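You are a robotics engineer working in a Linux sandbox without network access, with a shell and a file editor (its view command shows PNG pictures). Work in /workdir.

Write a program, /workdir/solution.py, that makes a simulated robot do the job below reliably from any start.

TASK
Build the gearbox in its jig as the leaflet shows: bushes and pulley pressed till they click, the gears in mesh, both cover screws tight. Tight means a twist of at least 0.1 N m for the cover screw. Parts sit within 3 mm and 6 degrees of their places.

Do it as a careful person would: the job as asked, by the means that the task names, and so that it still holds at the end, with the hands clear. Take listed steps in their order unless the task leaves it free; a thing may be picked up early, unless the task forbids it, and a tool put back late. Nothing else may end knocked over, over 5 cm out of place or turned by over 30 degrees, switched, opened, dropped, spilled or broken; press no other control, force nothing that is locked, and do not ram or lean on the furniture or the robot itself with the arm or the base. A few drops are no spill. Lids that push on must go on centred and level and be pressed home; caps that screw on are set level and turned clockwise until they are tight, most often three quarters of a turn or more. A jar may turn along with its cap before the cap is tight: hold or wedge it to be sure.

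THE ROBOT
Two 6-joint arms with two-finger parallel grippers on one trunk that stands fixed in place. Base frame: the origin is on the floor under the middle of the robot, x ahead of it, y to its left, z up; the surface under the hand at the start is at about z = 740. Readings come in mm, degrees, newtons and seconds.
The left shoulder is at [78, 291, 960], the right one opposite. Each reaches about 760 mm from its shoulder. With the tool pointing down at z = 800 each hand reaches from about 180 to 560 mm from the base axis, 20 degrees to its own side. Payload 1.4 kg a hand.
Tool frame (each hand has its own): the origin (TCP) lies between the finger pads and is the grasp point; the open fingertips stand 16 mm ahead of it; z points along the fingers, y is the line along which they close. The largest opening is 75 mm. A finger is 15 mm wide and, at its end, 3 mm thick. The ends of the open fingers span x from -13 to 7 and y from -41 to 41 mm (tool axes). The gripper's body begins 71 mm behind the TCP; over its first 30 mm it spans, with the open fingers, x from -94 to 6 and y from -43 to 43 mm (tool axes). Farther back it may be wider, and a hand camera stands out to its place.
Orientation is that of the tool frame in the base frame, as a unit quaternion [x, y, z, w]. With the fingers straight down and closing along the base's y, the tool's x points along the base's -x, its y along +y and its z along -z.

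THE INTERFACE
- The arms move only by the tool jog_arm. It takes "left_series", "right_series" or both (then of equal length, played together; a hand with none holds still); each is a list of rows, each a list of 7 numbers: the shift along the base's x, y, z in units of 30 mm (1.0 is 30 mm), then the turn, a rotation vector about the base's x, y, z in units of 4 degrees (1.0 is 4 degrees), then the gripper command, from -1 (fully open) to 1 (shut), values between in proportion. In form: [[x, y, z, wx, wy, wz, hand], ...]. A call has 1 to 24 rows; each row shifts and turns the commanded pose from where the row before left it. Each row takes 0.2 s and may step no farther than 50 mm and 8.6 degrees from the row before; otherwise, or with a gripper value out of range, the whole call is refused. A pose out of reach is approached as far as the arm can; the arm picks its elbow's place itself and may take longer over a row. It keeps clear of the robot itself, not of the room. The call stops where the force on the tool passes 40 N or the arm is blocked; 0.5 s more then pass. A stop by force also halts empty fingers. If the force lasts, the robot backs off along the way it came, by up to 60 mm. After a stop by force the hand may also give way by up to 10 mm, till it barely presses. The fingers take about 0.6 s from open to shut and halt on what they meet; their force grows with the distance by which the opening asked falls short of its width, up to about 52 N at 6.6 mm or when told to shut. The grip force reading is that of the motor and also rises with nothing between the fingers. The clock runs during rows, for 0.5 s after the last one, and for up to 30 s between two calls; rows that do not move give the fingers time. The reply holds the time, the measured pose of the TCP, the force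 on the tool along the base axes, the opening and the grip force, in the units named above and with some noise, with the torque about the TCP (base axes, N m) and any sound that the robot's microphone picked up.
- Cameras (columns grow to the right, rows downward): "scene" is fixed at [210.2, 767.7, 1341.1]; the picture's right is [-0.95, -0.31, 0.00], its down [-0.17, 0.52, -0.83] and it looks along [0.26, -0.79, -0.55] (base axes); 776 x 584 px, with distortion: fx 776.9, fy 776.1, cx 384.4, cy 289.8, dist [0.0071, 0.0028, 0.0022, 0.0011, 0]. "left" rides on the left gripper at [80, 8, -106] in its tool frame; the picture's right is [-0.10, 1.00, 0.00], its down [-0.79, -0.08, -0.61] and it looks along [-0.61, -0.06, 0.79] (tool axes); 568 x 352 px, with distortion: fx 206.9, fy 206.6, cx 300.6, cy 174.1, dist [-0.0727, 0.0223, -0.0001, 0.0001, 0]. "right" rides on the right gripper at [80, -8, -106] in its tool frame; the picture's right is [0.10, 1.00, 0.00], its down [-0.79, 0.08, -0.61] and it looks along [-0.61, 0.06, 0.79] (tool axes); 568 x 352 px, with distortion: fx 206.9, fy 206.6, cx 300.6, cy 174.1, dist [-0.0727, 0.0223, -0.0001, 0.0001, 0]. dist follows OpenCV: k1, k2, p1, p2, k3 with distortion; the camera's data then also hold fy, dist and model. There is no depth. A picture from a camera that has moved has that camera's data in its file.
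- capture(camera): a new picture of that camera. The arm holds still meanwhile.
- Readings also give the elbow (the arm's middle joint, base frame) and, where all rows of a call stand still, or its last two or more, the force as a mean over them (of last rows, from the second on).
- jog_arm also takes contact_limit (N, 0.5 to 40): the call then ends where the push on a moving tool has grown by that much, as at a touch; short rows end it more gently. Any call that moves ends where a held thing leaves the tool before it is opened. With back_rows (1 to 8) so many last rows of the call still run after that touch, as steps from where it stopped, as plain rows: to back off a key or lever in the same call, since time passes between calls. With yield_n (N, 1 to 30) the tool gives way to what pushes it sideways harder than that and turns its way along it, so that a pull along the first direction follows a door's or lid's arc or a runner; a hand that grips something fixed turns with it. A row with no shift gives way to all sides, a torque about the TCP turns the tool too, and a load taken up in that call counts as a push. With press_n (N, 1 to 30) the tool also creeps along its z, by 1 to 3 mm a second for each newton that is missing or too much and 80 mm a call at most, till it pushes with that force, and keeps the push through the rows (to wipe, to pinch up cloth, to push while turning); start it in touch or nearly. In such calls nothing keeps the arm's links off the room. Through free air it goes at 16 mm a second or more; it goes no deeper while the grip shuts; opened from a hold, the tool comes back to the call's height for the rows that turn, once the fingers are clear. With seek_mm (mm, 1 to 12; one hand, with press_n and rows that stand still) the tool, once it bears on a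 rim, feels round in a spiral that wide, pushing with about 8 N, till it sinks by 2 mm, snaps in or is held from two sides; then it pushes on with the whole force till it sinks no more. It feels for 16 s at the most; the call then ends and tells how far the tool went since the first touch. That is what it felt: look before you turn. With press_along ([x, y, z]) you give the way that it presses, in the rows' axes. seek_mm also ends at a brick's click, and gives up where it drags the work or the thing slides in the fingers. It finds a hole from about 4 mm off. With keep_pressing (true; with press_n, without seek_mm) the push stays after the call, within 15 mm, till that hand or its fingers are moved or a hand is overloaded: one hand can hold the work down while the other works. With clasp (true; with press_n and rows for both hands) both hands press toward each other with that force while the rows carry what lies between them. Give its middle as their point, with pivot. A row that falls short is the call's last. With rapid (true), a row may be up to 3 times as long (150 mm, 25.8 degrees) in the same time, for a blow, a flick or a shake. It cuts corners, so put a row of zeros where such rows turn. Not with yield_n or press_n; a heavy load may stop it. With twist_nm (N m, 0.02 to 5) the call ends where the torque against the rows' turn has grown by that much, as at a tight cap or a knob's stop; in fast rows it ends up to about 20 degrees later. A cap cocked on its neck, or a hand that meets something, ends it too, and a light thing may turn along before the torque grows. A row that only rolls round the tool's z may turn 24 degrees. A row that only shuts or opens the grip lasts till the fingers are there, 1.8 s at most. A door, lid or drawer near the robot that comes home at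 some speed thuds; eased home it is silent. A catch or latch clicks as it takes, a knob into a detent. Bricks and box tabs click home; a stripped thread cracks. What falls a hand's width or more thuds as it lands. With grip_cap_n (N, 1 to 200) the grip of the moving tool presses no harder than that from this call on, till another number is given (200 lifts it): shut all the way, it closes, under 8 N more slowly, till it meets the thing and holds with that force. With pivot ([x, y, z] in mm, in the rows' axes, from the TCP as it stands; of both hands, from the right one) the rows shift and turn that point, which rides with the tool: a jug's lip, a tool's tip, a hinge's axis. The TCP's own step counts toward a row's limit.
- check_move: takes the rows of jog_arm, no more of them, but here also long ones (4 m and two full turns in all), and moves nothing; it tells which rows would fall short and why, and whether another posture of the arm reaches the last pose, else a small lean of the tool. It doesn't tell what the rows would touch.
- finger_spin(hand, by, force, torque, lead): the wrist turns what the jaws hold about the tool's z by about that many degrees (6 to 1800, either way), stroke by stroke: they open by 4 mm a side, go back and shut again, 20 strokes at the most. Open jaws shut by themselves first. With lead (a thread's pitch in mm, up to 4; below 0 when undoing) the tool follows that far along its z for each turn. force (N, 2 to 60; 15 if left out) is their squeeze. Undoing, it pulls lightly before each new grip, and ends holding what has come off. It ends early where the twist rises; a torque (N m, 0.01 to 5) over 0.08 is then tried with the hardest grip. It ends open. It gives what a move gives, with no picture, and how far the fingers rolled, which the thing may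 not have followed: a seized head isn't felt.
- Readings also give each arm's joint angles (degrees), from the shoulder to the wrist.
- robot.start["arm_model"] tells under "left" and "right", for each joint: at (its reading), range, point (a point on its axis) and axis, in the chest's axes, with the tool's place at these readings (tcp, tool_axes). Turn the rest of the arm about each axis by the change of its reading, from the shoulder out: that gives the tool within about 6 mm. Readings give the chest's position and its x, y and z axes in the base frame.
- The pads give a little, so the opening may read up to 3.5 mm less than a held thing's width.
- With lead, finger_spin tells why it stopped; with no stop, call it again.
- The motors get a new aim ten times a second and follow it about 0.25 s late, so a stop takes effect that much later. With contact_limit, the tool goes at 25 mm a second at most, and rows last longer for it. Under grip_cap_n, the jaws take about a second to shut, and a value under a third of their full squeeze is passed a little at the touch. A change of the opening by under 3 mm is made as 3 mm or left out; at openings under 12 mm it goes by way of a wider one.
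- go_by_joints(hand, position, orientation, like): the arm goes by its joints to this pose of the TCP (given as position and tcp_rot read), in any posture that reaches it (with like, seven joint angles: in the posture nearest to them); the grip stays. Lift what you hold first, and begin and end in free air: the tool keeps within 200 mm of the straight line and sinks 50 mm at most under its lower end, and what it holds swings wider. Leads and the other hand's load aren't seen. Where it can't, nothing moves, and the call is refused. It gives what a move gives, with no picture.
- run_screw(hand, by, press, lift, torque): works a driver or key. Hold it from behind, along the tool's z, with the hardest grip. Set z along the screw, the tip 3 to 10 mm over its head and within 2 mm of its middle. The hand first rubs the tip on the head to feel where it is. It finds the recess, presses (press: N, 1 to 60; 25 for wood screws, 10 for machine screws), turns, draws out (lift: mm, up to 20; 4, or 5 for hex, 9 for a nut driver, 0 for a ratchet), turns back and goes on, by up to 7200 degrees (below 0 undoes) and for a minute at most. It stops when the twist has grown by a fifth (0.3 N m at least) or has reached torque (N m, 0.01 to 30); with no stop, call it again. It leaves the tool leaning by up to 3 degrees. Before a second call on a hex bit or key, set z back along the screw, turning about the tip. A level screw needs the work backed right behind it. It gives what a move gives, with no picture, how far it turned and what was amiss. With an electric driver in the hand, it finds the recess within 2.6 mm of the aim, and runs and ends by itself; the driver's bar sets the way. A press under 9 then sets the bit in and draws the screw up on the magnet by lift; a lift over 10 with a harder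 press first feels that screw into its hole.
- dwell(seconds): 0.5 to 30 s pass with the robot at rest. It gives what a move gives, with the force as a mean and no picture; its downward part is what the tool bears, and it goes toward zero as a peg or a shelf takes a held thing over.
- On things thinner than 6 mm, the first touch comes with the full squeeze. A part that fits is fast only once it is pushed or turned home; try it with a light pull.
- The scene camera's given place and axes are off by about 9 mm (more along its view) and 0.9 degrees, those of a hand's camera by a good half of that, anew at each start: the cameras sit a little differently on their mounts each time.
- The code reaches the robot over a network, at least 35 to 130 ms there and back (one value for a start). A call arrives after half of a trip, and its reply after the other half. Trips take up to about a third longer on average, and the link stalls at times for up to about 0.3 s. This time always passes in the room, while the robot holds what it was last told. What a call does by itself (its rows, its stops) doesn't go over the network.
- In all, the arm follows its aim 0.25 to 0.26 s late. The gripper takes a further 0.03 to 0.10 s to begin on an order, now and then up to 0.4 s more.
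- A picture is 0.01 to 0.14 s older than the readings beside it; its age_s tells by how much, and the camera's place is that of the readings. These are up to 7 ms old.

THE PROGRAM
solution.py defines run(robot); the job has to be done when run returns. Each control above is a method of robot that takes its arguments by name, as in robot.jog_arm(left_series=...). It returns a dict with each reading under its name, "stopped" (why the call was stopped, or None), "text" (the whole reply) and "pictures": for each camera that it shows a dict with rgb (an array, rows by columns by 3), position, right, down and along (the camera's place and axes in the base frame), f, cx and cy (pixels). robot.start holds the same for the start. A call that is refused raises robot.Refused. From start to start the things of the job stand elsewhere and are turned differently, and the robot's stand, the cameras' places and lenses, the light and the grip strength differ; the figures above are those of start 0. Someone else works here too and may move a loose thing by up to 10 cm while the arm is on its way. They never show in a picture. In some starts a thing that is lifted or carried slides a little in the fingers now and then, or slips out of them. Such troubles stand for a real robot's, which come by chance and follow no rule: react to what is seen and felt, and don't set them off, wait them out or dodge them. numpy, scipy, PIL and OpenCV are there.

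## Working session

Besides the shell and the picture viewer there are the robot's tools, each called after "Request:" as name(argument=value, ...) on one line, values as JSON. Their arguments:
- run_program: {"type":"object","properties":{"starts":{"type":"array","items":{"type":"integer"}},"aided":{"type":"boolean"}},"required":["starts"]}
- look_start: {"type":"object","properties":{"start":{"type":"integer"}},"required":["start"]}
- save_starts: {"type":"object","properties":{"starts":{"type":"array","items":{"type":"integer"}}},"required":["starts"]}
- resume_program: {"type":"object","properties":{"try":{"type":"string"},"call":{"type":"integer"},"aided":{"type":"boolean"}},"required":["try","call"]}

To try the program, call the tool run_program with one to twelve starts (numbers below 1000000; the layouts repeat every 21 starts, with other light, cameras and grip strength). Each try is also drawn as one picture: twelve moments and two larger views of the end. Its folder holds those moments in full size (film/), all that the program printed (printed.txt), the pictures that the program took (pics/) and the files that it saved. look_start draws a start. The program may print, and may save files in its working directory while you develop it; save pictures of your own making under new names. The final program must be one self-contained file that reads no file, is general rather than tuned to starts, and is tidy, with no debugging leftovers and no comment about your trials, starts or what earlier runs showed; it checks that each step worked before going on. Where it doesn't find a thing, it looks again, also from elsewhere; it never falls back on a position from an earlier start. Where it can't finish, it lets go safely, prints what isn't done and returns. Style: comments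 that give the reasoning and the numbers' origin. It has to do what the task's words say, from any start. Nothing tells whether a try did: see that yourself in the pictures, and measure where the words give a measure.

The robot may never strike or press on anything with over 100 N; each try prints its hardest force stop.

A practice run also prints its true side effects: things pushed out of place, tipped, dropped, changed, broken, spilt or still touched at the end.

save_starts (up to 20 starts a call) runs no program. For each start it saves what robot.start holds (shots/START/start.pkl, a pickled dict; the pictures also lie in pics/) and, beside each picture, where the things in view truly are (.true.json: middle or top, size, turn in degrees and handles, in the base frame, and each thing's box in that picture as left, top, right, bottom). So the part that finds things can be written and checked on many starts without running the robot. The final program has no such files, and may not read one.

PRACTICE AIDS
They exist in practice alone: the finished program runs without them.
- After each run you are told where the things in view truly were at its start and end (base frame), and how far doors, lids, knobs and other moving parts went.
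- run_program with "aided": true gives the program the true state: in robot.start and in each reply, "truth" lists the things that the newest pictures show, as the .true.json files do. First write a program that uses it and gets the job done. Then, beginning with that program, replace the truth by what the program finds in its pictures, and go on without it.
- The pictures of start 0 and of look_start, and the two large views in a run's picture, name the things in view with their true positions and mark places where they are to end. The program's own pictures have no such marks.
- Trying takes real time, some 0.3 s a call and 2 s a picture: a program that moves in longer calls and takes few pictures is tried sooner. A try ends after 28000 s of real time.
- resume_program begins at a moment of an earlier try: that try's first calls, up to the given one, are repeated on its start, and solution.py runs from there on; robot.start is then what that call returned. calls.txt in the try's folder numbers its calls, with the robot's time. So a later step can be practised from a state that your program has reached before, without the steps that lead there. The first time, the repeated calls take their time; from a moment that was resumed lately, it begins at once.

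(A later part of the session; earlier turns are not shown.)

```bash
cd /workdir; cat src/j_plan.py; cat src/a_base.py | sed -n 1,99p
```

```text
from i_survey import *
# ---------------------------------------------------------------- choosing grasps

# For each part: the width where it is held, and how far above its foot the fingers end, as a rule and at most.
HOLDS = {"case": (59.0, 11.0, 14), "cover": (59.0, 6.0, 14), "bush": (14.1, 7.3, 10), "stepped shaft": (8.0, 32.0, 38),
         "short shaft": (8.0, 30.0, 36), "black shaft": (8.0, 34.0, 50), "cream gear": (20.5, 12.0, 19),
         "pinion": (13.5, 12.0, 20), "spacer": (14.0, 2.0, 5), "blue gear": (16.2, 9.0, 12.5), "pulley": (32.0, 1.5, 9),
         "screw": (9.6, 1.2, 2.5)}
PITCHES = range(-50, 61, 5)


def tool_over(point, yaw, pitch):
    """The tool's pose at which the fingers reach down to `point`, the pads' ends right above it."""
    R = tool_axes(yaw, pitch)
    # A fingertip's two corners are rounded by 3 mm about these points.
    lowest = min(R[2] @ corner for corner in ((4, 0, 13), (-3.8, 0, 13))) - 3
    middle = R @ (np.interp(pitch, (-45, -15, 0, 15, 45), (-8, -2.5, 0, 1.5, 2.5)), 0, 12)
    return pose(np.asarray(point) - [middle[0], middle[1], lowest], R)


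class Grip:
    """A way to hold a part: the tool's pose in the part's frame, the width between the pads, the gap
    beside each pad as the hand comes down, and a cost for what makes it less sure than the best."""

    def __init__(self, T, width, cost, slack=5.0):
        self.T, self.width, self.cost, self.slack = T, width, cost, slack


@functools.cache
def grips(name, makeshift=False):
    """The ways to hold a part. Makeshift ones only serve to fetch it out of a tight or far place."""
    # The finger's edges slope evenly, and the camera sees best, at a pitch of about 15 degrees.
    slant = lambda pitch: ((pitch - 15) / 35) ** 2
    if name in ("case", "cover"):
        across = [Grip(tool_over((x, 0, height), 0, pitch), 59.0, slant(pitch) / 2 + (x / 30) ** 2 + extra)
                  for pitch in PITCHES for x in range(-60, 61, 15)
                  for height, extra in ((HOLDS[name][1], 0), (14, 1))[:2 if pitch > 45 else 1]]
        by_end_wall = [Grip(tool_over((65 * end, 0, 11), 90, pitch), 14.0, 2 + slant(pitch)) for pitch in PITCHES for end in (-1, 1)]
        return across + by_end_wall if name == "case" else across
    variants = [(0, 0, 5)] + makeshift * [(0, 0, 2.5), (-4, 0, 2.5), (4, 0, 2.5), (0, 1, 2.5), (-4, 1, 2.5), (4, 1, 2.5)]
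    width, height, highest = HOLDS[name]
    found = []
    for pitch, (aside, high, slack) in itertools.product(PITCHES, variants):
        cost = slant(pitch) + abs(aside) / 2 + 2 * high + (5 - slack) / 2
        if name == "screw":
            # Standing a screw up adds 85 degrees to the pitch, so it is best taken at -30. One that lies
            # across the arm's reach can be fetched by its two ends.
            cost += 0 if makeshift else ((pitch + 30) / 12) ** 2 - slant(pitch)
            found += [Grip(inverse(lying(0, 0, 0)) @ tool_over((31.5 + aside / 2, 0, TABLE + (height, highest)[high]), yaw, pitch),
                           width, cost / 2, slack) for yaw in (0, 180)]
            if makeshift and not aside and not high:
                found += [Grip(inverse(lying(0, 0, 0)) @ tool_over((16.7, 0, TABLE + 0.8), yaw, pitch), 33.4, cost / 2 + 2, slack)
                          for yaw in (90, 270)]
        elif pitch >= -25:
            found.append(Grip(tool_over((aside, 0, (height, highest)[high]), 0, pitch), width, cost, slack))
    return found


def likenesses(name, T):
    """The poses in which a part at T looks the same and can be held in the same way."""
    step = 180 if name in ("case", "cover") else 360 if lean(T) > 45 else 10
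    return np.array([T @ upright(0, 0, 0, yaw) for yaw in range(0, 360, step)])


class Stop:
    """A pose at which a hand takes or leaves a part, coming straight down by `rise` mm."""

    def __init__(self, planner, arm, part_T, grip, taking, rise, least):
        self.part, self.things, self.arm, self.part_T, self.grip = planner.part, planner.things, arm, part_T, grip
        self.T, self.taking, self.rise, self.least = part_T @ grip.T, taking, rise, least
        self.opening = min(75, grip.width + 2 * (grip.slack if taking else 3))

    def room(self):
        space = Space(self.arm, self.opening, self.things)
        # The fingertips come close to whatever the part stands on, so the lowest pose counts less.
        room = space.room(self.T)
        room = room + 8 if room > 0 else -1
        for height in (5, *np.arange(15, self.rise + 6, 12)) if room > 0 else ():
            room = min(room, space.room(shifted(self.T, height * UP)))
        return room

    def hidden(self):
        """Whether something stands between the hand's camera and the part."""
        eye, middle = apply(self.T, self.arm.calibration.mount[:3, 3]) + 7 * UP, apply(self.part_T, self.part.middle)
        return cast(eye, unit(middle - eye)[None], self.things)[0][0] < norm(middle - eye)

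    def has_way_out(self):
        space = Space(self.arm, self.opening, self.things, apply(inverse(self.grip.T), self.part.skin))
        return space.way_out(shifted(self.T, self.rise * UP)) is not None

    @property
    def cost(self):
        return np.inf if self.room < 1.0 else self.least + 6 / self.room + 1.5 * (self.taking and self.hidden)


def strain(arm, T, rise):
    """How awkward tool poses are for the arm: a nearly stretched arm is unsteady, and a wrist far
    round leaves no room to correct."""
    both = np.array([T, T])
    both[1, :, 2, 3] += rise
    joints, spare = joints_for(arm.side, inverse(arm.calibration.base) @ both)
    joints = joints - arm.calibration.values[0]
    spare = np.minimum(spare + 1.5, np.minimum(joints - LOWEST, HIGHEST - joints).min(-1)).min(0)
    return np.where(spare < 2, np.inf, 12 / np.maximum(spare, 2) + (joints[0, :, 4] / 70) ** 2 + (joints[0, :, 5] / 130) ** 2)


def cheapest(candidates):
    """The best of some stops, without working out the room of those that can't win."""
    best, lowest = None, np.inf
    for stop in candidates:
        if stop.least + 0.8 >= lowest:
            break
        if stop.cost < lowest and stop.has_way_out:
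            best, lowest = stop, stop.cost
    return best


class Planner:
    """Works out how to bring one part to its place: in one go, or by way of a rest on the bench,
    where it is taken again with another grip or by the other hand."""

    def __init__(self, cell, part, things=None):
        self.cell, self.part, self.known = cell, part, {}
        self.things = [thing for thing in things or cell.things if thing is not part]

    def stops(self, arm, grip, T, rise=None):
        """The reachable stops, the least awkward first, for leaving the part at T from `rise` mm above,
        or else for taking it there."""
        key = arm.side, id(grip), T.tobytes(), rise
            poses, taking = likenesses(self.part.name, T), rise is None
            rise = self.part.lift if taking else rise
            least = strain(arm, poses @ grip.T, rise)
            for other, tried in self.part.attempts if taking else ():
                least += 3 * (other is arm) * (np.abs(poses @ grip.T - tried)[:, :3, :3].max((1, 2)) < 0.25)
            self.known[key] = [Stop(self, arm, poses[n], grip, taking, rise, least[n]) for n in np.argsort(least) if least[n] < np.inf]

    def leg(self, start, goal, rise, makeshift=False, limit=np.inf):
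        """The best way to take the part at `start` and leave it at `goal`: its cost and the two stops."""
        pairs = []
        for arm, grip in itertools.product(self.cell.arms.values(), grips(self.part.name, makeshift)):
            picks = self.stops(arm, grip, start)
            places = picks and self.stops(arm, grip, goal, rise)
            if places:
                pairs.append((grip.cost + picks[0].least + places[0].least, grip, picks, places))
        best = limit, None, None
        for least, grip, picks, places in sorted(pairs, key=lambda pair: pair[0]):
            if least + 1.5 >= best[0]:
                break
            place = cheapest(places)
            pick = place and cheapest(picks)
            if pick and grip.cost + pick.cost + place.cost < best[0]:
                best = grip.cost + pick.cost + place.cost, pick, place
        return best

    def rests(self):
        """Free places on the bench for the part, those with most room and nearest to an arm first."""
        name, jig = self.part.name, self.cell.jig
        spots = jig + np.array(list(itertools.product(range(-205, 60, 15), range(-165, 290, 15), [0])))
        others = [thing for thing in self.things if thing.name != "bench"]
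        room = np.min([gap_to(spots + 5 * UP, thing, 90) for thing in others], axis=0)
        out = np.min([norm((spots - base)[:, :2]) for base in BASES.values()], axis=0)
        rank, chosen = np.maximum(np.abs(out - 390), 40) / 4 - np.minimum(room, 70), []
        for n in np.argsort(rank):
            if room[n] > min(self.part.reach, 30) + 12 and all(norm(spots[n] - other) > 50 for other in chosen):
                chosen.append(spots[n])
        for spot in chosen[:14]:
            for yaw in range(0, 360, 30) if name == "screw" else range(0, 180, 15) if name in ("case", "cover") else [0]:
                T = lying(*(spot - 20 * circle(np.radians(yaw)))[:2], yaw) if name == "screw" else upright(*spot, yaw)
                skin = apply(T, self.part.skin)
                if (skin[:, :2] > jig[:2] - [225, 900]).all() and skin[:, 1].max() < jig[1] + 300 \
                        and min(gap_to(skin, thing).min() for thing in others) > 10:
                    yield T

    def can_take(self):
        return any(cheapest(self.stops(arm, grip, self.part.T))
                   for grip in grips(self.part.name, True) for arm in self.cell.arms.values())

    def to_rest(self, goal, rise, limit=np.inf, later=None):
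        """The two stops of a carry to a rest from which `goal` is reached at a cost under `limit`.
        `later` is the planner for the bench as it will be by then."""
        best = None, None
        for rest in self.rests():
            onward = (later or self).leg(rest, goal, rise, limit=limit - 2)
            if onward[1]:
                cost, pick, place = self.leg(self.part.T, rest, 15, True, limit - onward[0])
                if pick:
                    limit, best = cost + onward[0], (pick, place)
        return best

    def first_leg(self, goal, rise):
        """The two stops of the first carry toward `goal`, and whether that ends at the goal."""
        cost, pick, place = self.leg(self.part.T, goal, rise)
        # A rest on the way costs time and one more grasp, and a shaft won't stand on the bench.
        if cost > 10 and self.part.name not in RACK:
            detour = self.to_rest(goal, rise, cost - 6)
            if detour[0]:
                return *detour, False
        if not pick:
            raise Failed(f"no hand can bring the {self.part.name} to its place")
        return pick, place, True
import functools
import itertools

import cv2
import numpy as np
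from scipy.spatial import ConvexHull
from scipy.spatial.distance import cdist
from scipy.spatial.transform import Rotation

# Lengths are mm, angles degrees, forces N. A pose is a 4 x 4 matrix.
TABLE = 740.0                       # height of the bench top, from the robot's description
UP = np.array([0.0, 0.0, 1.0])
SIDES = ("left", "right")
OTHER = {"left": "right", "right": "left"}


class Failed(Exception):
    """A step did not work; the message says what was seen or felt."""


class Lost(Failed):
    """A part is not where it was thought to be."""

    def __init__(self, part, how):
        super().__init__(f"the {part.name} {how}")
        self.part = part


# ---------------------------------------------------------------- poses

def pose(at=(0, 0, 0), rot=None):
    T = np.eye(4)
    T[:3, 3] = at
    if rot is not None:
        T[:3, :3] = rot
    return T


def turn(vector):
    """Rotation matrix of a rotation vector in degrees."""
    return cv2.Rodrigues(np.radians(np.asarray(vector, float)))[0]


def turn_of(R):
    """Rotation vector in degrees of a rotation matrix."""
    return Rotation.from_matrix(R[:3, :3]).as_rotvec(degrees=True)


def upright(x, y, z, yaw=0.0):
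    return pose((x, y, z), turn((0, 0, yaw)))


def inverse(T):
    return pose(-T[:3, :3].T @ T[:3, 3], T[:3, :3].T)


def apply(T, points):
    return np.asarray(points, float) @ T[:3, :3].T + T[:3, 3]


def shifted(T, by):
    return pose(T[:3, 3] + by, T[:3, :3])


def nudged(T, step):
    """T after a shift step[:3] and a turn step[3:] about its own origin, both in base axes."""
    return pose(T[:3, 3] + step[:3], turn(step[3:]) @ T[:3, :3])


def step_between(A, B):
    """The step with which nudged() takes A to B."""
    return np.r_[B[:3, 3] - A[:3, 3], turn_of(B[:3, :3] @ A[:3, :3].T)]


def norm(v):
    return np.sqrt(np.sum(np.square(v), axis=-1))


def unit(v):
    return v / np.maximum(norm(v), 1e-9)[..., None]


def heading(v):
    return np.degrees(np.arctan2(v[1], v[0]))


def wrap(angle, period=360.0):
    return (angle + period / 2) % period - period / 2


def lean(T):
    """Angle between a pose's z axis and the vertical."""
    return np.degrees(np.arccos(np.clip(T[2, 2], -1, 1)))


def tool_axes(yaw, pitch):
    """Fingers down and closing level. They point `pitch` degrees outward, away from the
    hand camera, in the compass direction `yaw`."""
    return turn((0, 0, yaw)) @ turn((0, 180 - pitch, 0))
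```

```bash
cd /workdir; cat src/b_kin.py | sed -n 1,58p; grep -n "^def \|^class \|^    def " src/c_shapes.py src/e_vision.py; sed -n '/^def fit_thing/,/^def seek_thing/p' src/e_vision.py; cat ex15.py | head -50
```

```text
from a_base import *
# ---------------------------------------------------------------- kinematics

# Link lengths and limits as robot.start["arm_model"] gives them. Joint angles are counted so that
# both arms share one formula: swing, shoulder, elbow, wrist pitch, wrist side tilt, roll.
BASES = {"left": np.array([60.1, 300.0, 960.0]), "right": np.array([60.1, -300.0, 960.0])}
SHOULDER_OUT, UPPER_ARM, WRIST_LINK = 20.0, 264.0, 74.0
FOREARM, FOREARM_BEND = np.hypot(245.0, 60.0), np.arctan2(60.0, 245.0)
WRIST_IN_TOOL = np.array([-44.0, 0.0, -166.3])
LOWEST = np.array([-148.0, -88.0, 2.0, -88.0, -88.0, -118.0])
HIGHEST = np.array([148.0, 118.0, 175.0, 88.0, 88.0, 118.0])


def forward(side, joints):
    """The tool's pose, and a point on and the direction of each joint's axis."""
    swing, shoulder, elbow, pitch, tilt, roll = joints
    plane = turn((0, 0, swing))
    out, across = plane[:, 0], plane[:, 1]
    points = [BASES[side], BASES[side] + SHOULDER_OUT * out]
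    for length, from_up in ((UPPER_ARM, np.radians(shoulder)),
                            (FOREARM, np.radians(shoulder + elbow) - FOREARM_BEND),
                            (WRIST_LINK, np.radians(shoulder + elbow + pitch))):
        points.append(points[-1] + length * (np.sin(from_up) * out + np.cos(from_up) * UP))
    wrist = plane @ turn((0, shoulder + elbow + pitch - 180, 0))
    R = wrist @ turn((tilt, 0, 0)) @ turn((0, 0, roll)) @ np.diag([-1.0, 1.0, -1.0])
    axes = [UP, across, across, across, wrist[:, 0], -R[:, 2]]
    return pose(points[-1] - R @ WRIST_IN_TOOL, R), np.array(points + points[-1:]), np.array(axes)


def joints_for(side, T):
    """Joint angles for one or many tool poses, and how many degrees they have to spare.

    The last two axes meet in the arm's plane, so the solution is closed. A pose beyond the
    stretched arm gets a negative spare, as does one beyond a joint's stop."""
    R = T[..., :3, :3]
    wrist = T[..., :3, 3] + R @ WRIST_IN_TOOL - BASES[side]
    swing = np.arctan2(wrist[..., 1], wrist[..., 0])
    out, across = np.stack([np.cos(swing), np.sin(swing), 0 * swing], -1), np.stack([-np.sin(swing), np.cos(swing), 0 * swing], -1)
    z = R[..., 2]
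    tilt = np.arcsin(np.clip(np.sum(z * across, -1), -1, 1))
    from_up = np.arctan2(np.sum(z * out, -1), z[..., 2]) % (2 * np.pi)
    roll = np.arctan2(-np.sum(R[..., 0] * across, -1), np.sum(R[..., 1] * across, -1))
    a = norm(wrist[..., :2]) - SHOULDER_OUT - WRIST_LINK * np.sin(from_up)
    b = wrist[..., 2] - WRIST_LINK * np.cos(from_up)
    cosine = (a * a + b * b - UPPER_ARM ** 2 - FOREARM ** 2) / (2 * UPPER_ARM * FOREARM)
    bend = np.arccos(np.clip(cosine, -1, 1))
    shoulder = np.arctan2(a, b) - np.arctan2(FOREARM * np.sin(bend), UPPER_ARM + FOREARM * np.cos(bend))
    elbow = bend + FOREARM_BEND
    joints = np.degrees(np.stack([swing, shoulder, elbow, from_up - shoulder - elbow, tilt, roll], -1))
    spare = np.minimum(joints - LOWEST, HIGHEST - joints).min(-1)
    # Near full stretch a degree of bend is worth little reach, so count 1.5 mm of reach as a degree.
    return joints, np.minimum(spare, (UPPER_ARM + FOREARM - np.hypot(a, b)) / 1.5)


def spare_at(joints):
    """Degrees to spare at these joint angles; the elbow counts from the stretched arm."""
    span = np.sqrt(UPPER_ARM ** 2 + FOREARM ** 2 + 2 * UPPER_ARM * FOREARM * np.cos(np.radians(joints[2]) - FOREARM_BEND))
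    return min(np.minimum(joints - LOWEST, HIGHEST - joints).min(), (UPPER_ARM + FOREARM - span) / 1.5)
src/c_shapes.py:7:class Block:
src/c_shapes.py:10:    def __init__(self, corners, material, bevel=0.0, outlined=True):
src/c_shapes.py:25:    def outline(self, eye, spacing):
src/c_shapes.py:43:class Round(Block):
src/c_shapes.py:46:    def __init__(self, z0, z1, r0, material, r1=None, at=(0, 0), bevel=0.0):
src/c_shapes.py:53:    def outline(self, eye, spacing):
src/c_shapes.py:79:def circle(angles):
src/c_shapes.py:83:def box(xs, ys, zs, material, bevel=0.0):
src/c_shapes.py:87:class Thing:
src/c_shapes.py:90:    def __init__(self, name, solids, T=None, bores=()):
src/c_shapes.py:98:    def at(self):
src/c_shapes.py:102:def near_ray(origin, rays, middle, reach):
src/c_shapes.py:109:def cast(origin, rays, things):
src/e_vision.py:5:class View:
src/e_vision.py:8:    def __init__(self, picture, side=None):
src/e_vision.py:22:    def eye(self):
src/e_vision.py:25:    def project(self, points):
src/e_vision.py:37:    def rays(self, pixels):
src/e_vision.py:43:    def open_to(self, things):
src/e_vision.py:49:    def cover_up(self, mask, thing):
src/e_vision.py:58:    def shows(self, pixels, margin=0):
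src/e_vision.py:61:    def slopes(self, points):
src/e_vision.py:67:def sample(image, pixels):
src/e_vision.py:72:class Edges:
src/e_vision.py:75:    def __init__(self, view, things, scene, spacing=2.5):
src/e_vision.py:109:    def keep(self, which):
src/e_vision.py:113:    def __len__(self):
src/e_vision.py:116:    def agreement(self, pixels):
src/e_vision.py:126:    def measure(self, reach):
src/e_vision.py:157:def edge_rows(edges, found, points, about):
src/e_vision.py:165:def robust(miss, weight, reach):
src/e_vision.py:169:def searches(start):
src/e_vision.py:174:def swing_view(view, landmarks, scene, spread):
src/e_vision.py:187:def fit_view(view, landmarks, scene, prior, spread, start=4, nearest=-np.inf):
src/e_vision.py:210:def disc(radius):
src/e_vision.py:216:def seek_thing(thing, sightings, shifts, turns=(0,), axis=UP):
src/e_vision.py:232:def fit_thing(thing, sightings, spread, prior=None):
src/e_vision.py:255:def spread_of(R=np.eye(3), shift=(0, 0, 0), turns=(0, 0, 0), lever=(0, 0, 0)):
src/e_vision.py:263:class Chart:
src/e_vision.py:269:    def __init__(self, low, high):
src/e_vision.py:273:    def shares(self, masks, height, materials):
src/e_vision.py:286:    def patches(self, shares, thinnest):
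src/e_vision.py:292:    def plate(self, view):
src/e_vision.py:300:    def foot_of_sheet(self, masks, width):
def fit_thing(thing, sightings, spread, prior=None):
    """Move a thing till its outline matches in all sightings, each a view and the things it shows.

    It is expected at `prior`, or else where it is now, with the covariance `spread`. Gives the share
    of the outline that matches."""
    prior, stiffness = thing.T if prior is None else prior, np.linalg.inv(spread)
    for reach in searches(4):
        measured = []
        for view, scene in sightings:
            edges = Edges(view, [thing], scene, 1.5 if thing.reach < 40 else 2.5)
            if len(edges) > 3:
                measured.append((edges, apply(inverse(thing.T), edges.points), *edges.measure(reach)))
        for _ in range(4):
            normal, wish, matched, expected = stiffness, stiffness @ step_between(thing.T, prior), 0, 0
            for edges, local, found, weight in measured:
                miss, rows = edge_rows(edges, found, apply(thing.T, local), thing.at)
                w = robust(miss, weight, reach) * (0.6 if thing.reach < 40 else 1)
                normal, wish = normal + (rows.T * w) @ rows, wish + (rows.T * w) @ miss
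                matched, expected = matched + np.sum((np.abs(miss) < 1) & (weight > 0)), expected + len(edges)
            thing.T = nudged(thing.T, np.linalg.solve(normal, wish))
    return matched / max(expected, 8)


def spread_of(R=np.eye(3), shift=(0, 0, 0), turns=(0, 0, 0), lever=(0, 0, 0)):
    """Covariance of a nudge whose standard deviations are given along the axes R. The turns are
    about a point from which `lever` leads to the pose's origin."""
    axes = np.kron(np.eye(2), R[:3, :3])
    axes[:3, 3:] = np.radians(np.cross(R[:3, :3].T, lever)).T
    return axes @ np.diag(np.maximum(np.r_[shift, turns], 0.01) ** 2) @ axes.T


class Chart:
    """A level grid on which several views are laid. Only what truly stands at the grid's height shows at
    the same place in all of them."""

    STEP = 1.5

    def __init__(self, low, high):
        self.low = np.asarray(low, float)
        self.points = np.dstack(np.meshgrid(*(np.arange(a, b, self.STEP) for a, b in zip(low, high)), indexing="ij"))

    def shares(self, masks, height, materials):
        """How much each point looks like one of the materials. `masks` maps each view to its usable pixels."""
        points = np.c_[self.points.reshape(-1, 2), np.full(self.points[..., 0].size, TABLE + height)]
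        total, weights = 0.0, 0.02
        for view, mask in masks.items():
            pixels = view.project(points).reshape(self.points.shape).astype(np.float32)
            # A view counts by its pixels per square mm there.
            weight = view.focal[0] ** 2 * (view.eye[2] - TABLE) / norm(points - view.eye).reshape(pixels.shape[:2]) ** 3
            weight = weight * cv2.remap(mask, pixels, None, cv2.INTER_NEAREST)
            total = total + weight * cv2.remap(view.likely[..., materials].max(2), pixels, None, cv2.INTER_LINEAR) / 255
            weights = weights + weight
        return total / weights

    def patches(self, shares, thinnest):
        """The points of each connected patch that is at least `thinnest` mm wide, largest first."""
        brush = cv2.getStructuringElement(cv2.MORPH_ELLIPSE, (2 * int(thinnest / self.STEP / 2) + 1,) * 2)
        count, labels = cv2.connectedComponents(cv2.morphologyEx((shares > 0.5).astype(np.uint8), cv2.MORPH_OPEN, brush))
        return sorted((self.points[labels == n] for n in range(1, count)), key=len, reverse=True)

    def plate(self, view):
        """Where a view shows the jig's white plate with green all round it."""
        masks = {view: np.ones((view.height, view.width), np.uint8)}
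        summed = lambda shares, x, y: cv2.boxFilter(shares, -1, (int(y / self.STEP), int(x / self.STEP)), normalize=False)
        plate, green = self.shares(masks, 10, [WHITE, BROWN]), self.shares(masks, 0, [GREEN])
        score = summed(plate - green, 96, 190) * (summed(green, 140, 234) - summed(green, 110, 204))
        return self.points.reshape(-1, 2)[score.argmax()]

    def foot_of_sheet(self, masks, width):
        """The middle and the yaw of the line on which a white sheet of this width stands, facing the robot."""
        white = self.shares(masks, 0, [WHITE, CREAM, STEEL]) - self.shares(masks, 0, [GREEN])
        along, behind = np.meshgrid(np.arange(-width / 2, width / 2, self.STEP), np.arange(-9, 9.1, self.STEP))
        best = -np.inf,
        for yaw in np.arange(-15, 15.1):
            cells = np.rint(np.dstack([behind, along]) @ turn((0, 0, yaw))[:2, :2].T / self.STEP).astype(int)
            half = np.abs(cells).max((0, 1))
            kernel = np.zeros(2 * half + 1)
            kernel[cells[..., 0] + half[0], cells[..., 1] + half[1]] = np.sign(behind)
            score = cv2.filter2D(white, -1, kernel, borderType=cv2.BORDER_CONSTANT)
            best = max(best, (score.max(), *self.points.reshape(-1, 2)[score.argmax()], yaw))
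        return best[1:]
from dev_run import *
import l_job
L=l_job.LEAFLET;L[:]=[L[0],L[11],L[12]]
class X(Dev):
    def fetch_early(s): pass
    def tighten(self, screw):
        arm, pitch, yaws = self.strokes(screw)
        at = lambda height, yaw,p=pitch: tool_over(np.r_[screw.at[:2], COVER_TOP + height], yaw, p)
        along = lambda height, yaws: [arm.calibration.joints_for(at(height, yaw))[0] for yaw in yaws]
        self.make_room(arm)
        self.travel(arm, at(20, yaws[0]), 18)
        seat, proud = screw.T, 6.2
        tests=[(10,0)]*2+[(20,0)]*2+[(35,0)]*2+[(60,0)]*3+[(60,'slow'),(60,'slow'),(60,'fast'),(60,'fast'),(60,'dip'),(60,'dip')]
        def state(): 
            tz=arm.torque[2]+np.cross(arm.at-screw.at,arm.force)[2]/1000
            return '%.2f/%.2f'%(step_between(arm.command,arm.read)[5],tz)
        for stroke in range(45):
            screw.T = shifted(seat, max(proud,0) * UP)
            if stroke % 4 == 0 or proud < 1: self.measure(screw, self.look(arm))
            F,how=(60,0) if proud>1.6 else (10,0) if proud>0 else tests.pop(0)
            height = max(proud - 1, 0.3)
            arm.line(at(height + 2, yaws[0]), 20, learn=0.3)
            arm.settle(at(height + 1.5, yaws[0]), 1, 1.5, 2)
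            arm.line(at(height, yaws[0]), 8)
            if proud < 2: arm.push(-1.5 * UP, rows=2)
            miss = step_between(at(height, yaws[0]), arm.T)[:3]
            arm.jog([], max(0,9.6-6.6*F/52) if F<50 else 0, rest=5)
            start, opening, s0 = arm.T, arm.opening, state()
            h=height - (1 if stroke < 3 else 0.3)
            if how=='slow': arm.follow(along(h,np.linspace(yaws[0],yaws[0]-24,20)))
            elif how=='fast':
                P=[forward(arm.side,j+arm.bias(j))[0] for j in along(h,yaws[::3])];rows=[]
                for T in P:
                    st=step_between(arm.command,T);arm.command=T;rows.append([*map(float,st/[30,30,30,4,4,4]),1.0])
                r=self.robot.jog_arm(**{arm.side+'_series':rows},rapid=True);arm.note(r)
                if r['stopped']: arm.command=arm.read.copy()
            elif how=='dip': arm.follow(along(h,yaws[:len(yaws)//2]))
            else: arm.follow(along(h, yaws))
            out=[state()]
            if proud<1.6:
                for _ in range(3): arm.note(self.robot.dwell(seconds=0.5));out.append(state())
            done = -step_between(start, arm.T)[5]
            proud = proud - done / 360
            self.tell("stroke", stroke, F,how, miss, opening, arm.opening, "done %.0f proud %.1f grip %s" % (done, proud,arm.reply[arm.side+'_grasp_force']),s0,'->',*out, arm.force)
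            arm.set_opening(18)
            arm.line(shifted(arm.T, 3 * UP), 20)
            if not tests or "crack" in arm.heard: break
            arm.follow(along(height + 3.5, np.linspace(yaws[0] - done, yaws[0], int(abs(done) / 7.5) + 2)), learn=0.2)
        screw.T = seat
        arm.line(shifted(arm.T, 20 * UP))
```

```bash
cd /workdir; cat drv.py; python drv.py; cat src/d_colours.py | cut -c1-160; sed -n 43,131p src/c_shapes.py; sed -n 72,156p src/e_vision.py
```

```text
import sys,glob; from sh import *
c=[]
for r in ['031_start19','031_start5','031_start14','031_start0','031_start8','031_start3']:
    for k in looks(r):
        T=k['T'];ok=True
        for z in(60,140):
            l=(k['jig']+[60,-150,z]-T[:3,3])@T[:3,:3];ok&=l[2]>0 and abs(l[0]/l[2])<1.25 and -0.8<l[1]/l[2]<0.8
        d=k['jig']+[60,-150,75]-T[:3,3]
        if ok:
            H=[Thing('h',hand_solids(k['side'],k['opening'],False),T@inverse(k['mount']))]+[Part(n,TT) for n,TT in k['parts']];Q=np.array([k['jig']+[60+a,-150+b,z] for z in(70,100,135) for a,b in((14,0),(-14,0),(0,14),(0,-14))])-T[:3,3];ok=(cast(T[:3,3],unit(Q),H)[0]>norm(Q)).all()
        if ok: c.append((abs(d[2])/norm(d)+norm(d)/500,len(c),k,d))
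c.sort(key=lambda a:a[0]);ims=[];used=[]
for _,_,k,d in c:
    if any(norm(k['T'][:3,3]-u)<40 for u in used): continue
    used.append(k['T'][:3,3]);v=mk(k);side=unit(np.cross(d,UP));S=6
    u,z=np.meshgrid(np.arange(-25,25,1/S),np.arange(145,25,-1/S));P=k['jig']+[60,-150,0]+u[...,None]*side+z[...,None]*UP
    im=cv2.remap(v.rgb,v.project(P.reshape(-1,3)).reshape(*u.shape,2).astype(np.float32),None,cv2.INTER_CUBIC)
    for zz in range(30,145,10): cv2.line(im,(0,(145-zz)*S),(300,(145-zz)*S),(0,255,255) if zz%50==0 else (120,200,200),1);cv2.putText(im,str(zz),(2,(145-zz)*S-2),0,.4,(255,255,0))
    for uu in(-10,0,10): cv2.line(im,((25+uu)*S,0),((25+uu)*S,720),(120,200,200),1)
    print(k['file'],d.round());ims.append(im)
    if len(ims)==5: break
mont(ims,5)
/workdir/runs/031_start3/pics/817_right.png [164. -13. -10.]
/workdir/runs/031_start19/pics/684_right.png [178.  -5. -10.]
/workdir/runs/031_start0/pics/127_left.png [ 189. -207.   -1.]
/workdir/runs/031_start0/pics/243_left.png [264. -49. -13.]
/workdir/runs/031_start19/pics/135_left.png [ 185. -213.   -9.]
from c_shapes import *
# ---------------------------------------------------------------- colours

# A shade is log(red / green), log(blue / green) and the log of the brightness, each less that of the
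# bench in the same picture, which takes out light and colour cast. For each material: the middles and
# spreads of its shades, measured in pictures. Metal mirrors what is near it, and the cover shows what is under it.
SHADES = {
    GREEN: [((0, 0, 0), (0.045, 0.035, 0.2))],
    WHITE: [((0.4, 0.14, 0.66), (0.04, 0.035, 0.16)), ((0.35, 0.12, 0.1), (0.04, 0.04, 0.28))],
    BROWN: [((0.78, -0.15, -0.35), (0.08, 0.08, 0.3))],
    BLACK: [((0.37, 0.21, -0.43), (0.05, 0.04, 0.27)), ((0.3, 0.09, -1.06), (0.12, 0.09, 0.3))],
    BRASS: [((0.3, -0.52, -0.45), (0.11, 0.1, 0.21)), ((0.46, -0.26, 0.29), (0.06, 0.11, 0.28)), ((0.53, -1, -1.12), (0.12, 0.24, 0.3))],
    RED: [((1.6, 0.16, -0.3), (0.28, 0.07, 0.25)), ((1.91, 0.09, -1.16), (0.34, 0.11, 0.29))],
    BLUE: [((-0.07, 0.66, 0.09), (0.08, 0.08, 0.2)), ((-0.26, 0.73, -0.58), (0.13, 0.1, 0.26))],
    CREAM: [((0.43, 0.04, 0.66), (0.04, 0.03, 0.2)), ((0.42, -0.05, -0.11), (0.05, 0.06, 0.28))],
    STEEL: [((0.38, 0.12, 0.45), (0.04, 0.04, 0.27)), ((0.29, 0.04, -0.11), (0.07, 0.04, 0.2)), ((0.59, -0.03, -0.3), (0.09, 0.05, 0.13))],
    GLASS: [((0.21, 0.18, 0.21), (0.04, 0.03, 0.13)), ((0.11, 0.13, 0.01), (0.035, 0.03, 0.12)), ((0.32, 0.25, 0.1), (0.04, 0.03, 0.2))],
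}


def bench_shade(shades):
    """The commonest of a picture's clearly green shades; the walls are a much paler green."""
    some = cv2.blur(shades, (3, 3))[::3, ::3].reshape(-1, 3)
    usual = np.array([-0.38, -0.23, 4.4])
    some = np.vstack([some[(np.abs(some - usual) < (0.19, 0.17, 1.5)).all(1)], usual])
    middle = np.median(some[some[:, 0] <= np.percentile(some[:, 0], 30)], axis=0)
    for _ in range(4):
        middle = np.median(np.vstack([some[(np.abs(some - middle) < (0.06, 0.05, 0.5)).all(1)], middle]), axis=0)
    return middle.astype(np.float32)


def classify(rgb):
    """A picture's colours evened out for finding edges, and how well (0 to 255) each material suits each pixel."""
    logs = np.log(rgb + np.float32(8))                                      # the offset calms the grain in the dark
    shades = np.dstack([logs[..., 0] - logs[..., 1], logs[..., 2] - logs[..., 1], logs.mean(2)])
    bench = bench_shade(shades)
    planes = cv2.split(shades - bench)
    likely = np.zeros((UNKNOWN + 1, *rgb.shape[:2]), np.float32)
    for material, clusters in SHADES.items():
        for middle, spread in clusters:
            far = sum(((plane - m) / s) ** 2 for plane, m, s in zip(planes, middle, spread))
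            likely[material] = np.maximum(likely[material], 1 / (1 + far / 10))
    likely = (255.5 * (likely / likely.max(0)) ** 3).astype(np.uint8)
    colour = np.sqrt(rgb / np.exp(bench[2]), dtype=np.float32)
    return 2 * colour - colour.mean(2, keepdims=True), np.moveaxis(likely, 0, 2)
class Round(Block):
    """A cylinder or cone about the z axis through `at`."""

    def __init__(self, z0, z1, r0, material, r1=None, at=(0, 0), bevel=0.0):
        self.ends = ((z0, r0), (z1, r0 if r1 is None else r1))
        self.at = np.array([*at, 0.0])
        rim = circle(np.arange(16) * np.pi / 8)
        super().__init__(np.vstack([self.at + r * 1.01 * rim + z * UP for z, r in self.ends]),
                         material, bevel, outlined=False)

    def outline(self, eye, spacing):
        (z0, r0), (z1, r1) = self.ends
        eye, b = eye - self.at, self.bevel
        slope = (r1 - r0) / (z1 - z0)
        # The side faces the eye between two tangent lines, `half` either way of its bearing.
        bearing = np.arctan2(eye[1], eye[0])
        half = np.arccos(np.clip((r0 + slope * (eye[2] - z0)) / max(norm(eye[:2]), 1e-6), -1, 1))
        step = spacing(self.middle)
        if 0 < half < np.pi:
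            count = max(2, int((z1 - z0) / step))
            z = z0 + b + (z1 - z0 - 2 * b) * (np.arange(count) + 0.5) / count
            for radial in circle(bearing + np.array([-half, half])):
                points = (r0 + slope * (z - z0))[:, None] * radial + z[:, None] * UP
                yield points + self.at, np.tile(unit(UP + slope * radial), (count, 1))
        for z, r, outward in ((z0, r0, -1), (z1, r1, 1)):
            count = max(12, int(2 * np.pi * r / step))
            angles = np.arange(count) * 2 * np.pi / count
            side_seen = np.abs(wrap(angles - bearing, 2 * np.pi)) < half
            angles = angles[side_seen != (outward * (eye[2] - z) > 0)]
            radial, along = circle(angles), circle(angles + np.pi / 2)
            points = (r - b) * radial + (z - outward * b) * UP
            out = unit(np.cross(along, points - eye))
            out *= np.sign(np.sum(out * (radial + outward * UP), axis=1))[:, None]
            yield points + b * out + self.at, along


def circle(angles):
    return np.stack([np.cos(angles), np.sin(angles), np.zeros_like(angles)], axis=-1)


def box(xs, ys, zs, material, bevel=0.0):
    return Block(list(itertools.product(xs, ys, zs)), material, bevel)


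class Thing:
    """Solids that move together. `bores` lists round holes as (x, y, z of the mouth, radius)."""

    def __init__(self, name, solids, T=None, bores=()):
        self.name, self.solids, self.T, self.bores = name, solids, T, bores
        corners = np.vstack([s.corners for s in solids])
        self.low, self.high = corners.min(0), corners.max(0)
        self.middle = (self.low + self.high) / 2
        self.reach = norm(corners - self.middle).max()

    @property
    def at(self):
        return self.T[:3, 3]


def near_ray(origin, rays, middle, reach):
    """Which unit rays pass through a ball."""
    gap = middle - origin
    along = rays @ gap
    return (gap @ gap - along ** 2 < reach ** 2) & (along > -reach)


def cast(origin, rays, things):
    """For unit rays from one point: the distance, material and number of the first thing hit."""
    depth = np.full(len(rays), 1e6)
    material = np.full(len(rays), UNKNOWN)
    owner = np.full(len(rays), -1)
    for number, thing in enumerate(things):
        close = np.flatnonzero(near_ray(origin, rays, apply(thing.T, thing.middle), thing.reach))
        if not len(close):
            continue
        eye, local = apply(inverse(thing.T), origin), rays[close] @ thing.T[:3, :3]
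        for solid in thing.solids:
            some = np.flatnonzero(near_ray(eye, local, solid.middle, solid.reach))
            if not len(some):
                continue
            rate = local[some] @ solid.planes[:, :3].T
            rate[np.abs(rate) < 1e-9] = 1e-9
            crossing = -(solid.planes[:, :3] @ eye + solid.planes[:, 3]) / rate
            enter = np.where(rate < 0, crossing, -1e9).max(1)
            leave = np.where(rate > 0, crossing, 1e9).min(1)
            hit = (enter < leave) & (enter > 0) & (enter < depth[close[some]])
            index = close[some[hit]]
            depth[index], material[index], owner[index] = enter[hit], solid.material, number
    return depth, material, owner
class Edges:
    """The outline points of some things that a view should show, given all the things there are."""

    def __init__(self, view, things, scene, spacing=2.5):
        self.view = view
        points, tangents, owners, bevels = [np.zeros((0, 3))], [np.zeros((0, 3))], [np.zeros(0, int)], [np.zeros(0)]
        for thing in things:
            eye = apply(inverse(thing.T), view.eye)
            for solid in thing.solids:
                for p, t in solid.outline(eye, lambda at: spacing * norm(at - eye) / view.focal[0]):
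                    points.append(apply(thing.T, p))
                    tangents.append(t @ thing.T[:3, :3].T)
                    owners.append(np.full(len(p), scene.index(thing)))
                    bevels.append(np.full(len(p), solid.bevel))
        points, tangents, owners = np.vstack(points), np.vstack(tangents), np.concatenate(owners)
        pixels = view.project(points)
        keep = view.shows(pixels, 4)
        self.points, self.pixels, self.owners = points[keep], pixels[keep], owners[keep]
        along = unit(view.project(self.points + 0.1 * tangents[keep]) - self.pixels)
        self.normals = along[:, ::-1] * [1, -1]
        # The models are good to half a millimetre, so close to the lens misses are counted in coarser pixels.
        distance = norm(self.points - view.eye)
        self.coarse = np.maximum(1, 0.53 * view.focal[0] / distance)
        self.sides = np.zeros((len(self.points), 2), int)
        if not len(self.points):
            return
        # Probe 1.5 pixels to either side: an edge counts where two materials meet, one of them
        # this thing's, and nothing else stands in front.
        wide = 1.5 + 0.5 * np.concatenate(bevels)[keep] * view.focal[0] / distance
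        probes = self.pixels + np.array([-wide, wide])[..., None] * self.normals
        depth, material, owner = (a.reshape(2, -1) for a in cast(view.eye, view.rays(probes.reshape(-1, 2)), scene))
        mine = owner == self.owners
        slack = 3 + 0.04 * distance
        hidden = ((depth < distance - np.where(mine, 2.5 * slack, slack)).any(0))
        self.sides = material.T
        self.keep(mine.any(0) & ~hidden & (material[0] != material[1]))

    def keep(self, which):
        for name in ("points", "pixels", "normals", "coarse", "sides", "owners"):
            setattr(self, name, getattr(self, name)[which])

    def __len__(self):
        return len(self.points)

    def agreement(self, pixels):
        """How well (0 to 1) the two materials flank each edge, were it at these pixels (... x n x 2)."""
        view, product = self.view, 1.0
        for column, sign in enumerate((-1, 1)):
            u, v = np.moveaxis(np.rint(pixels + sign * 1.8 * self.normals).astype(int), -1, 0)
            u, v = u.clip(0, view.width - 1), v.clip(0, view.height - 1)
            own, rival = (view.likely[v, u, self.sides[:, side]] / 255 for side in (column, 1 - column))
            product = product * np.where(self.sides[:, column] == UNKNOWN, 1 - rival, own * (1 - 0.7 * rival))
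        return np.sqrt(product)

    def measure(self, reach):
        """Search `reach` pixels across each edge. Gives the pixels found and their weights."""
        steps = np.arange(-reach - 2, reach + 2.01, 0.5)
        across = self.normals * self.coarse[:, None]
        line = self.pixels + steps[:, None, None] * across
        colour = sample(self.view.colour, line)
        change = norm(colour[2:] - colour[:-2])
        contrast = norm(colour[4:] - colour[:-4])[2:-2]
        fits = self.agreement(line[4:-4])
        score = fits * change[3:-3] / (change[3:-3] + 0.15) * np.exp(-0.3 * (steps[4:-4, None] / reach) ** 2)
        n, best = np.arange(len(self)), score.argmax(0)
        # A lens blurs the light itself, so the edge lies where that, not the picture's value, changes
        # fastest from the one side's colour to the other's.
        light = sample(self.view.light, line)
        # Round steel fades into the bench that it mirrors, so there only the hue marks the edge.
        mirroring = (np.sort(self.sides, axis=1) == (GREEN, STEEL)).all(1)
        light[:, mirroring] /= np.maximum(light[:, mirroring].sum(2, keepdims=True), 1e-3)
        direction = unit(light[best + 7, n] - light[best + 1, n])
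        near = np.clip(best + 4 + np.arange(-4, 5)[:, None], 1, len(steps) - 2)
        rate = np.sum((light[near + 1, n] - light[near - 1, n]) * direction, axis=2)
        top = rate[1:-1].argmax(0) + 1
        before, peak, after = rate[top - 1, n], rate[top, n], rate[top + 1, n]
        fine = np.clip(0.5 * (before - after) / np.minimum(before - 2 * peak + after, -1e-6), -1, 1)
        offset = steps[best + 4] + 0.5 * (top - 4 + fine)
        weight = fits[best, n] * np.clip(contrast[best, n] / 0.25, 0, 1)
        return self.pixels + offset[:, None] * across, np.where(weight > 0.15, weight, 0.0)


EDGE_NOISE = 0.5        # pixels; neighbouring edge points err together, so more than one point's scatter
```

View /workdir/v/a.png

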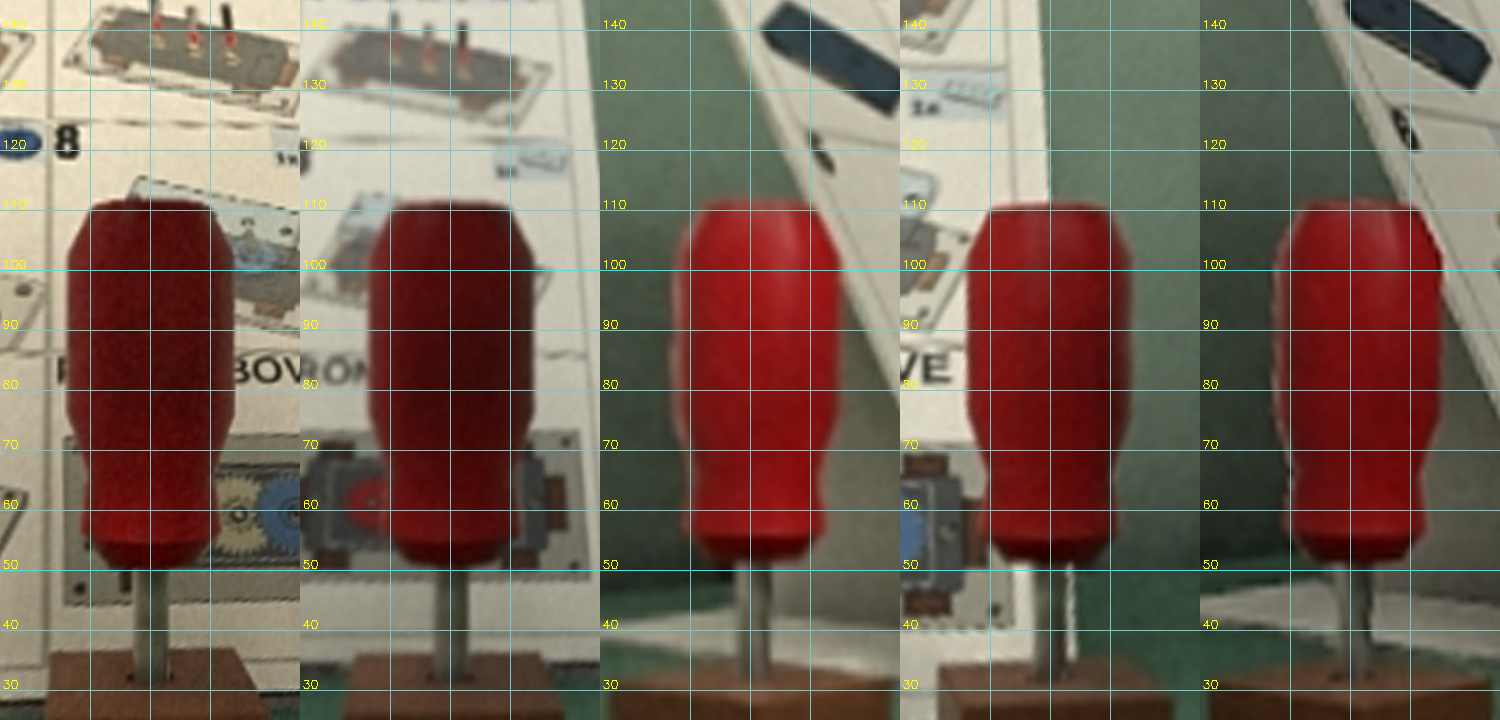

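```bash
cd /workdir; cat src/i_survey.py
```

```text
from h_cell import *
# ---------------------------------------------------------------- finding the jig and the parts

# The loose parts in the order in which they are sought, the plainest first: how many there are, their
# materials, the height at which they show best, and their least width and their area at that height.
KIT = {"case": (1, [BLACK], 13, 30, 8500), "cover": (1, [GLASS], 11, 30, 8500), "blue gear": (1, [BLUE], 4, 22, 1740),
       "cream gear": (1, [CREAM], 4, 22, 1740), "pulley": (1, [RED], 7, 15, 800), "spacer": (1, [RED], 4.5, 4, 150),
       "pinion": (1, [BRASS], 5, 9, 330), "bush": (3, [BRASS], 7, 4, 160), "screw": (2, [STEEL, WHITE], 3.5, 3, 180)}
RACK = {"stepped shaft": (-160, -200, 4), "short shaft": (-125, -200, 4), "black shaft": (-90, -200, 4)}
OUR_SIDE = np.array([(-240, -312), (175, 318)])     # from the jig: between the bench's edges, the leaflet and the other kit
MATCH = 0.45                                        # a part's outline matches by 0.6 to 0.9 where it lies, and under 0.3 elsewhere


class Survey(Cell):
    """Finds the jig, calibrates the arms on it, and finds the parts."""

    def glimpses(self):
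        """Pictures that may show the jig, each with the doubt of its camera's pose."""
        scene_doubt, hand_doubt = spread_of(shift=(12, 12, 12), turns=(1, 1, 1)), spread_of(shift=(25, 25, 10), turns=(3, 3, 3))
        yield View(self.robot.start["pictures"]["scene"]), scene_doubt
        for side, y in (("left", 110), ("right", -110)):
            self.make_room(self.arms[side])
            self.travel(self.arms[side], pose((380, y, 1030), tool_axes(0, 25)))
            yield self.picture(side), hand_doubt
            yield self.picture("scene"), scene_doubt

    def find_jig(self):
        for view, spread in self.glimpses():
            found = fixtures(Chart((300, -400), (800, 400)).plate(view))
            landmarks = [found[name] for name in ("jig", "rack", "holder")]
            swing_view(view, landmarks, list(found.values()), 1.4)
            matched, expected = fit_view(view, landmarks, lambda: list(found.values()), view.given, spread, 7)[2:]
            self.tell("jig", found["jig"].at, matched, expected)
            if matched > max(150, 0.5 * expected):
                self.fixtures, self.landmarks = found, landmarks
                self.parts = [Part(name, pose(self.jig + at)) for name, at in RACK.items()]
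                self.keep_off = [Thing("parts", [box(*OUR_SIDE.T, (0, 27), UNKNOWN)], pose(self.jig))]
                return
        raise Failed("the jig is not to be seen")

    def calibrate(self, arm):
        """Look at the jig in unlike postures till the arm's errors are known. Gives the views."""
        self.make_room(arm)
        outward, views, fingers = 1 if arm.side == "left" else -1, [], 0
        # Each: how far to the arm's side of the jig to aim, from how far, the hand's pitch and its yaw from the arm's plane.
        postures = ((0, 320, 10, 0), (40, 250, -10, 0), (60, 220, 25, -50), (0, 200, 25, 50), (20, 190, 0, -100),
                    (0, 180, 40, 0), (-40, 190, -20, 40), (0, 170, 10, 0))
        for number, (aside, distance, pitch, yaw) in enumerate(postures * 2):
            if len(views) >= 7 and number >= len(postures) and fingers >= 2:
                return views
            target, space = self.jig + (-20, aside * outward, 10), self.space(arm, 75)
            for farther, flatter in itertools.product((0, 30, 60), range(0, 41, 8)):
                R = tool_axes(heading(target - BASES[arm.side]) + yaw * outward, pitch + flatter)
                T = pose(target - R @ (camera_mount(arm.side)[:3, 3] + (distance + farther) * unit(np.array([-0.25, 0, 1]))), R)
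                opening = (75, 0)[number % 2]
                if arm.calibration.joints_for(T)[1] > 3 and space.room(T) > (25, 25, 18, 13)[min(len(views), 3)] \
                        and space.route(T) is not None:
                    self.travel(arm, T, opening)
                    view = self.look(arm)
                    views += [view] * (view.matched > 0)
                    fingers += self.sight_fingers(arm, view)
                    break
        if len(views) < 5 or not fingers:
            raise Failed(f"the {arm.side} camera does not make out the jig and its own fingers")
        return views

    def fit_outline(self, part, sightings, doubt=0.0, known=None, sag=0.0):
        """Match a part on the bench to its outline in some views, searching `doubt` mm around first.
        It is expected at the pose `known`, and the cameras' height may be off by `sag` mm.
        Gives the share of the outline that matches."""
        if doubt:
            seek_thing(part, sightings, disc(doubt), np.arange(-3, 4) * 50 / part.reach if part.oblong else (0,))
        spread = spread_of(shift=(1.4, 1.4, sag), turns=(sag / 4, sag / 4, 3 * part.oblong), lever=part.at - part.centre)
        return fit_thing(part, sightings, spread, known)

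    def find_leaflet(self, views):
        """The leaflet stands close behind the parts, so the hands have to know where."""
        standing = [self.fixtures[name] for name in ("jig", "holder", "driver")]
        chart = Chart(self.jig[:2] + (70, -310), self.jig[:2] + (230, 300))
        x, y, yaw = chart.foot_of_sheet({view: view.open_to(standing + view.hands) for view in views}, 420)
        self.tell("leaflet", x - self.jig[0], y - self.jig[1], yaw)
        self.fixtures["leaflet"] = Thing("leaflet", [sheet(-1, -215, 215)], upright(x, y, TABLE, yaw))

    def trials(self, name, patch):
        """The poses in which a part could make this patch on a chart."""
        middle = patch.mean(0)
        yaw = heading(np.linalg.eigh(np.cov(patch.T))[1][:, 1])
        if name == "screw":
            return [lying(*(middle - 19 * circle(np.radians(way))[:2]), way) for way in (yaw, yaw + 180)]
        return [upright(*middle, TABLE, yaw)]

    def search(self, name, chart, masks):
        """The places on a chart where the views show a part of this kind, the best match first."""
        materials, height, thinnest, area = KIT[name][1:]
        found = []
        patches = [patch for patch in chart.patches(chart.shares(masks, height, materials), thinnest)
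                   if 0.35 < len(patch) * chart.STEP ** 2 / area < 3]
        for patch in patches[:12]:
            middle = np.r_[patch.mean(0), TABLE + height]
            pixels = {view: view.project(middle)[0] for view in masks}
            views = [view for view, pixel in pixels.items() if view.shows(pixel, 8) and masks[view][int(pixel[1]), int(pixel[0])]]
            views = sorted(views, key=lambda view: norm(view.eye - middle) / view.focal[0])[:3]
            parts = [Part(name, T) for T in self.trials(name, patch)]
            shares = [self.fit_outline(part, [(view, self.things + view.hands + [part]) for view in views], 9 if part.reach > 40 else 4)
                      for part in parts]
            self.tell("candidate", name, middle, round(len(patch) * chart.STEP ** 2 / area, 2), len(views), np.array(shares))
            found.append((max(shares), parts[np.argmax(shares)]))
        return [part for share, part in sorted(found, key=lambda pair: -pair[0]) if share > MATCH]

    def find_in(self, views, wanted, low, high):
        """Add the parts named in `wanted` that the views show between two corners. Gives the names still wanted."""
        standing = [thing for name, thing in self.fixtures.items() if name != "bench"]
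        masks = {view: view.open_to(standing + view.hands) for view in views}
        chart, wanted = Chart(low, high), list(wanted)
        for part, view in itertools.product(self.parts, views):
            view.cover_up(masks[view], part)
        for name in [name for name in KIT if name in wanted]:
            for part in self.search(name, chart, masks):
                if name in wanted and all(gap_to(part.centre[None], other)[0] > 2 for other in self.parts):
                    wanted.remove(name)
                    self.parts.append(part)
                    for view in views:
                        view.cover_up(masks[view], part)
        return wanted

    def sweep(self, distance, aside):
        """Views that together cover our side of the bench, each turned `aside` from the arm's plane."""
        views = []
        for side, spots in (("left", ((-150, 60), (-150, 220), (50, 220), (100, 60))),
                            ("right", ((-150, -90), (-110, -250), (70, -230), (100, -70)))):
            for spot in spots:
                target = self.jig + (*spot, 0)
                views.append(self.peer(target, distance, 65, heading(target - BASES[side]) + aside, self.arms[side]))
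        return [view for view in views if view]

    def find_parts(self, wanted, views=None):
        """Look over the bench, again and from elsewhere if need be, till all the wanted parts are found."""
        for distance, aside in ((230, 0), (180, 45), (180, -45), (160, 0)):
            wanted, views = self.find_in(views or self.sweep(distance, aside), wanted, *(self.jig[:2] + OUR_SIDE)), None
            if not wanted:
                return
        raise Failed("not to be found: " + ", ".join(wanted))

    def survey(self):
        self.find_jig()
        views = self.calibrate(self.arms["right"]) + self.calibrate(self.arms["left"])
        for view in views:
            view.T = self.arms[view.side].calibration.expect(view.joints, view.play)[0]
        views += self.sweep(230, 0)
        self.find_leaflet(views)
        self.find_parts([name for name, (count, *_) in KIT.items() for _ in range(count)], views)
        self.keep_off = []
```

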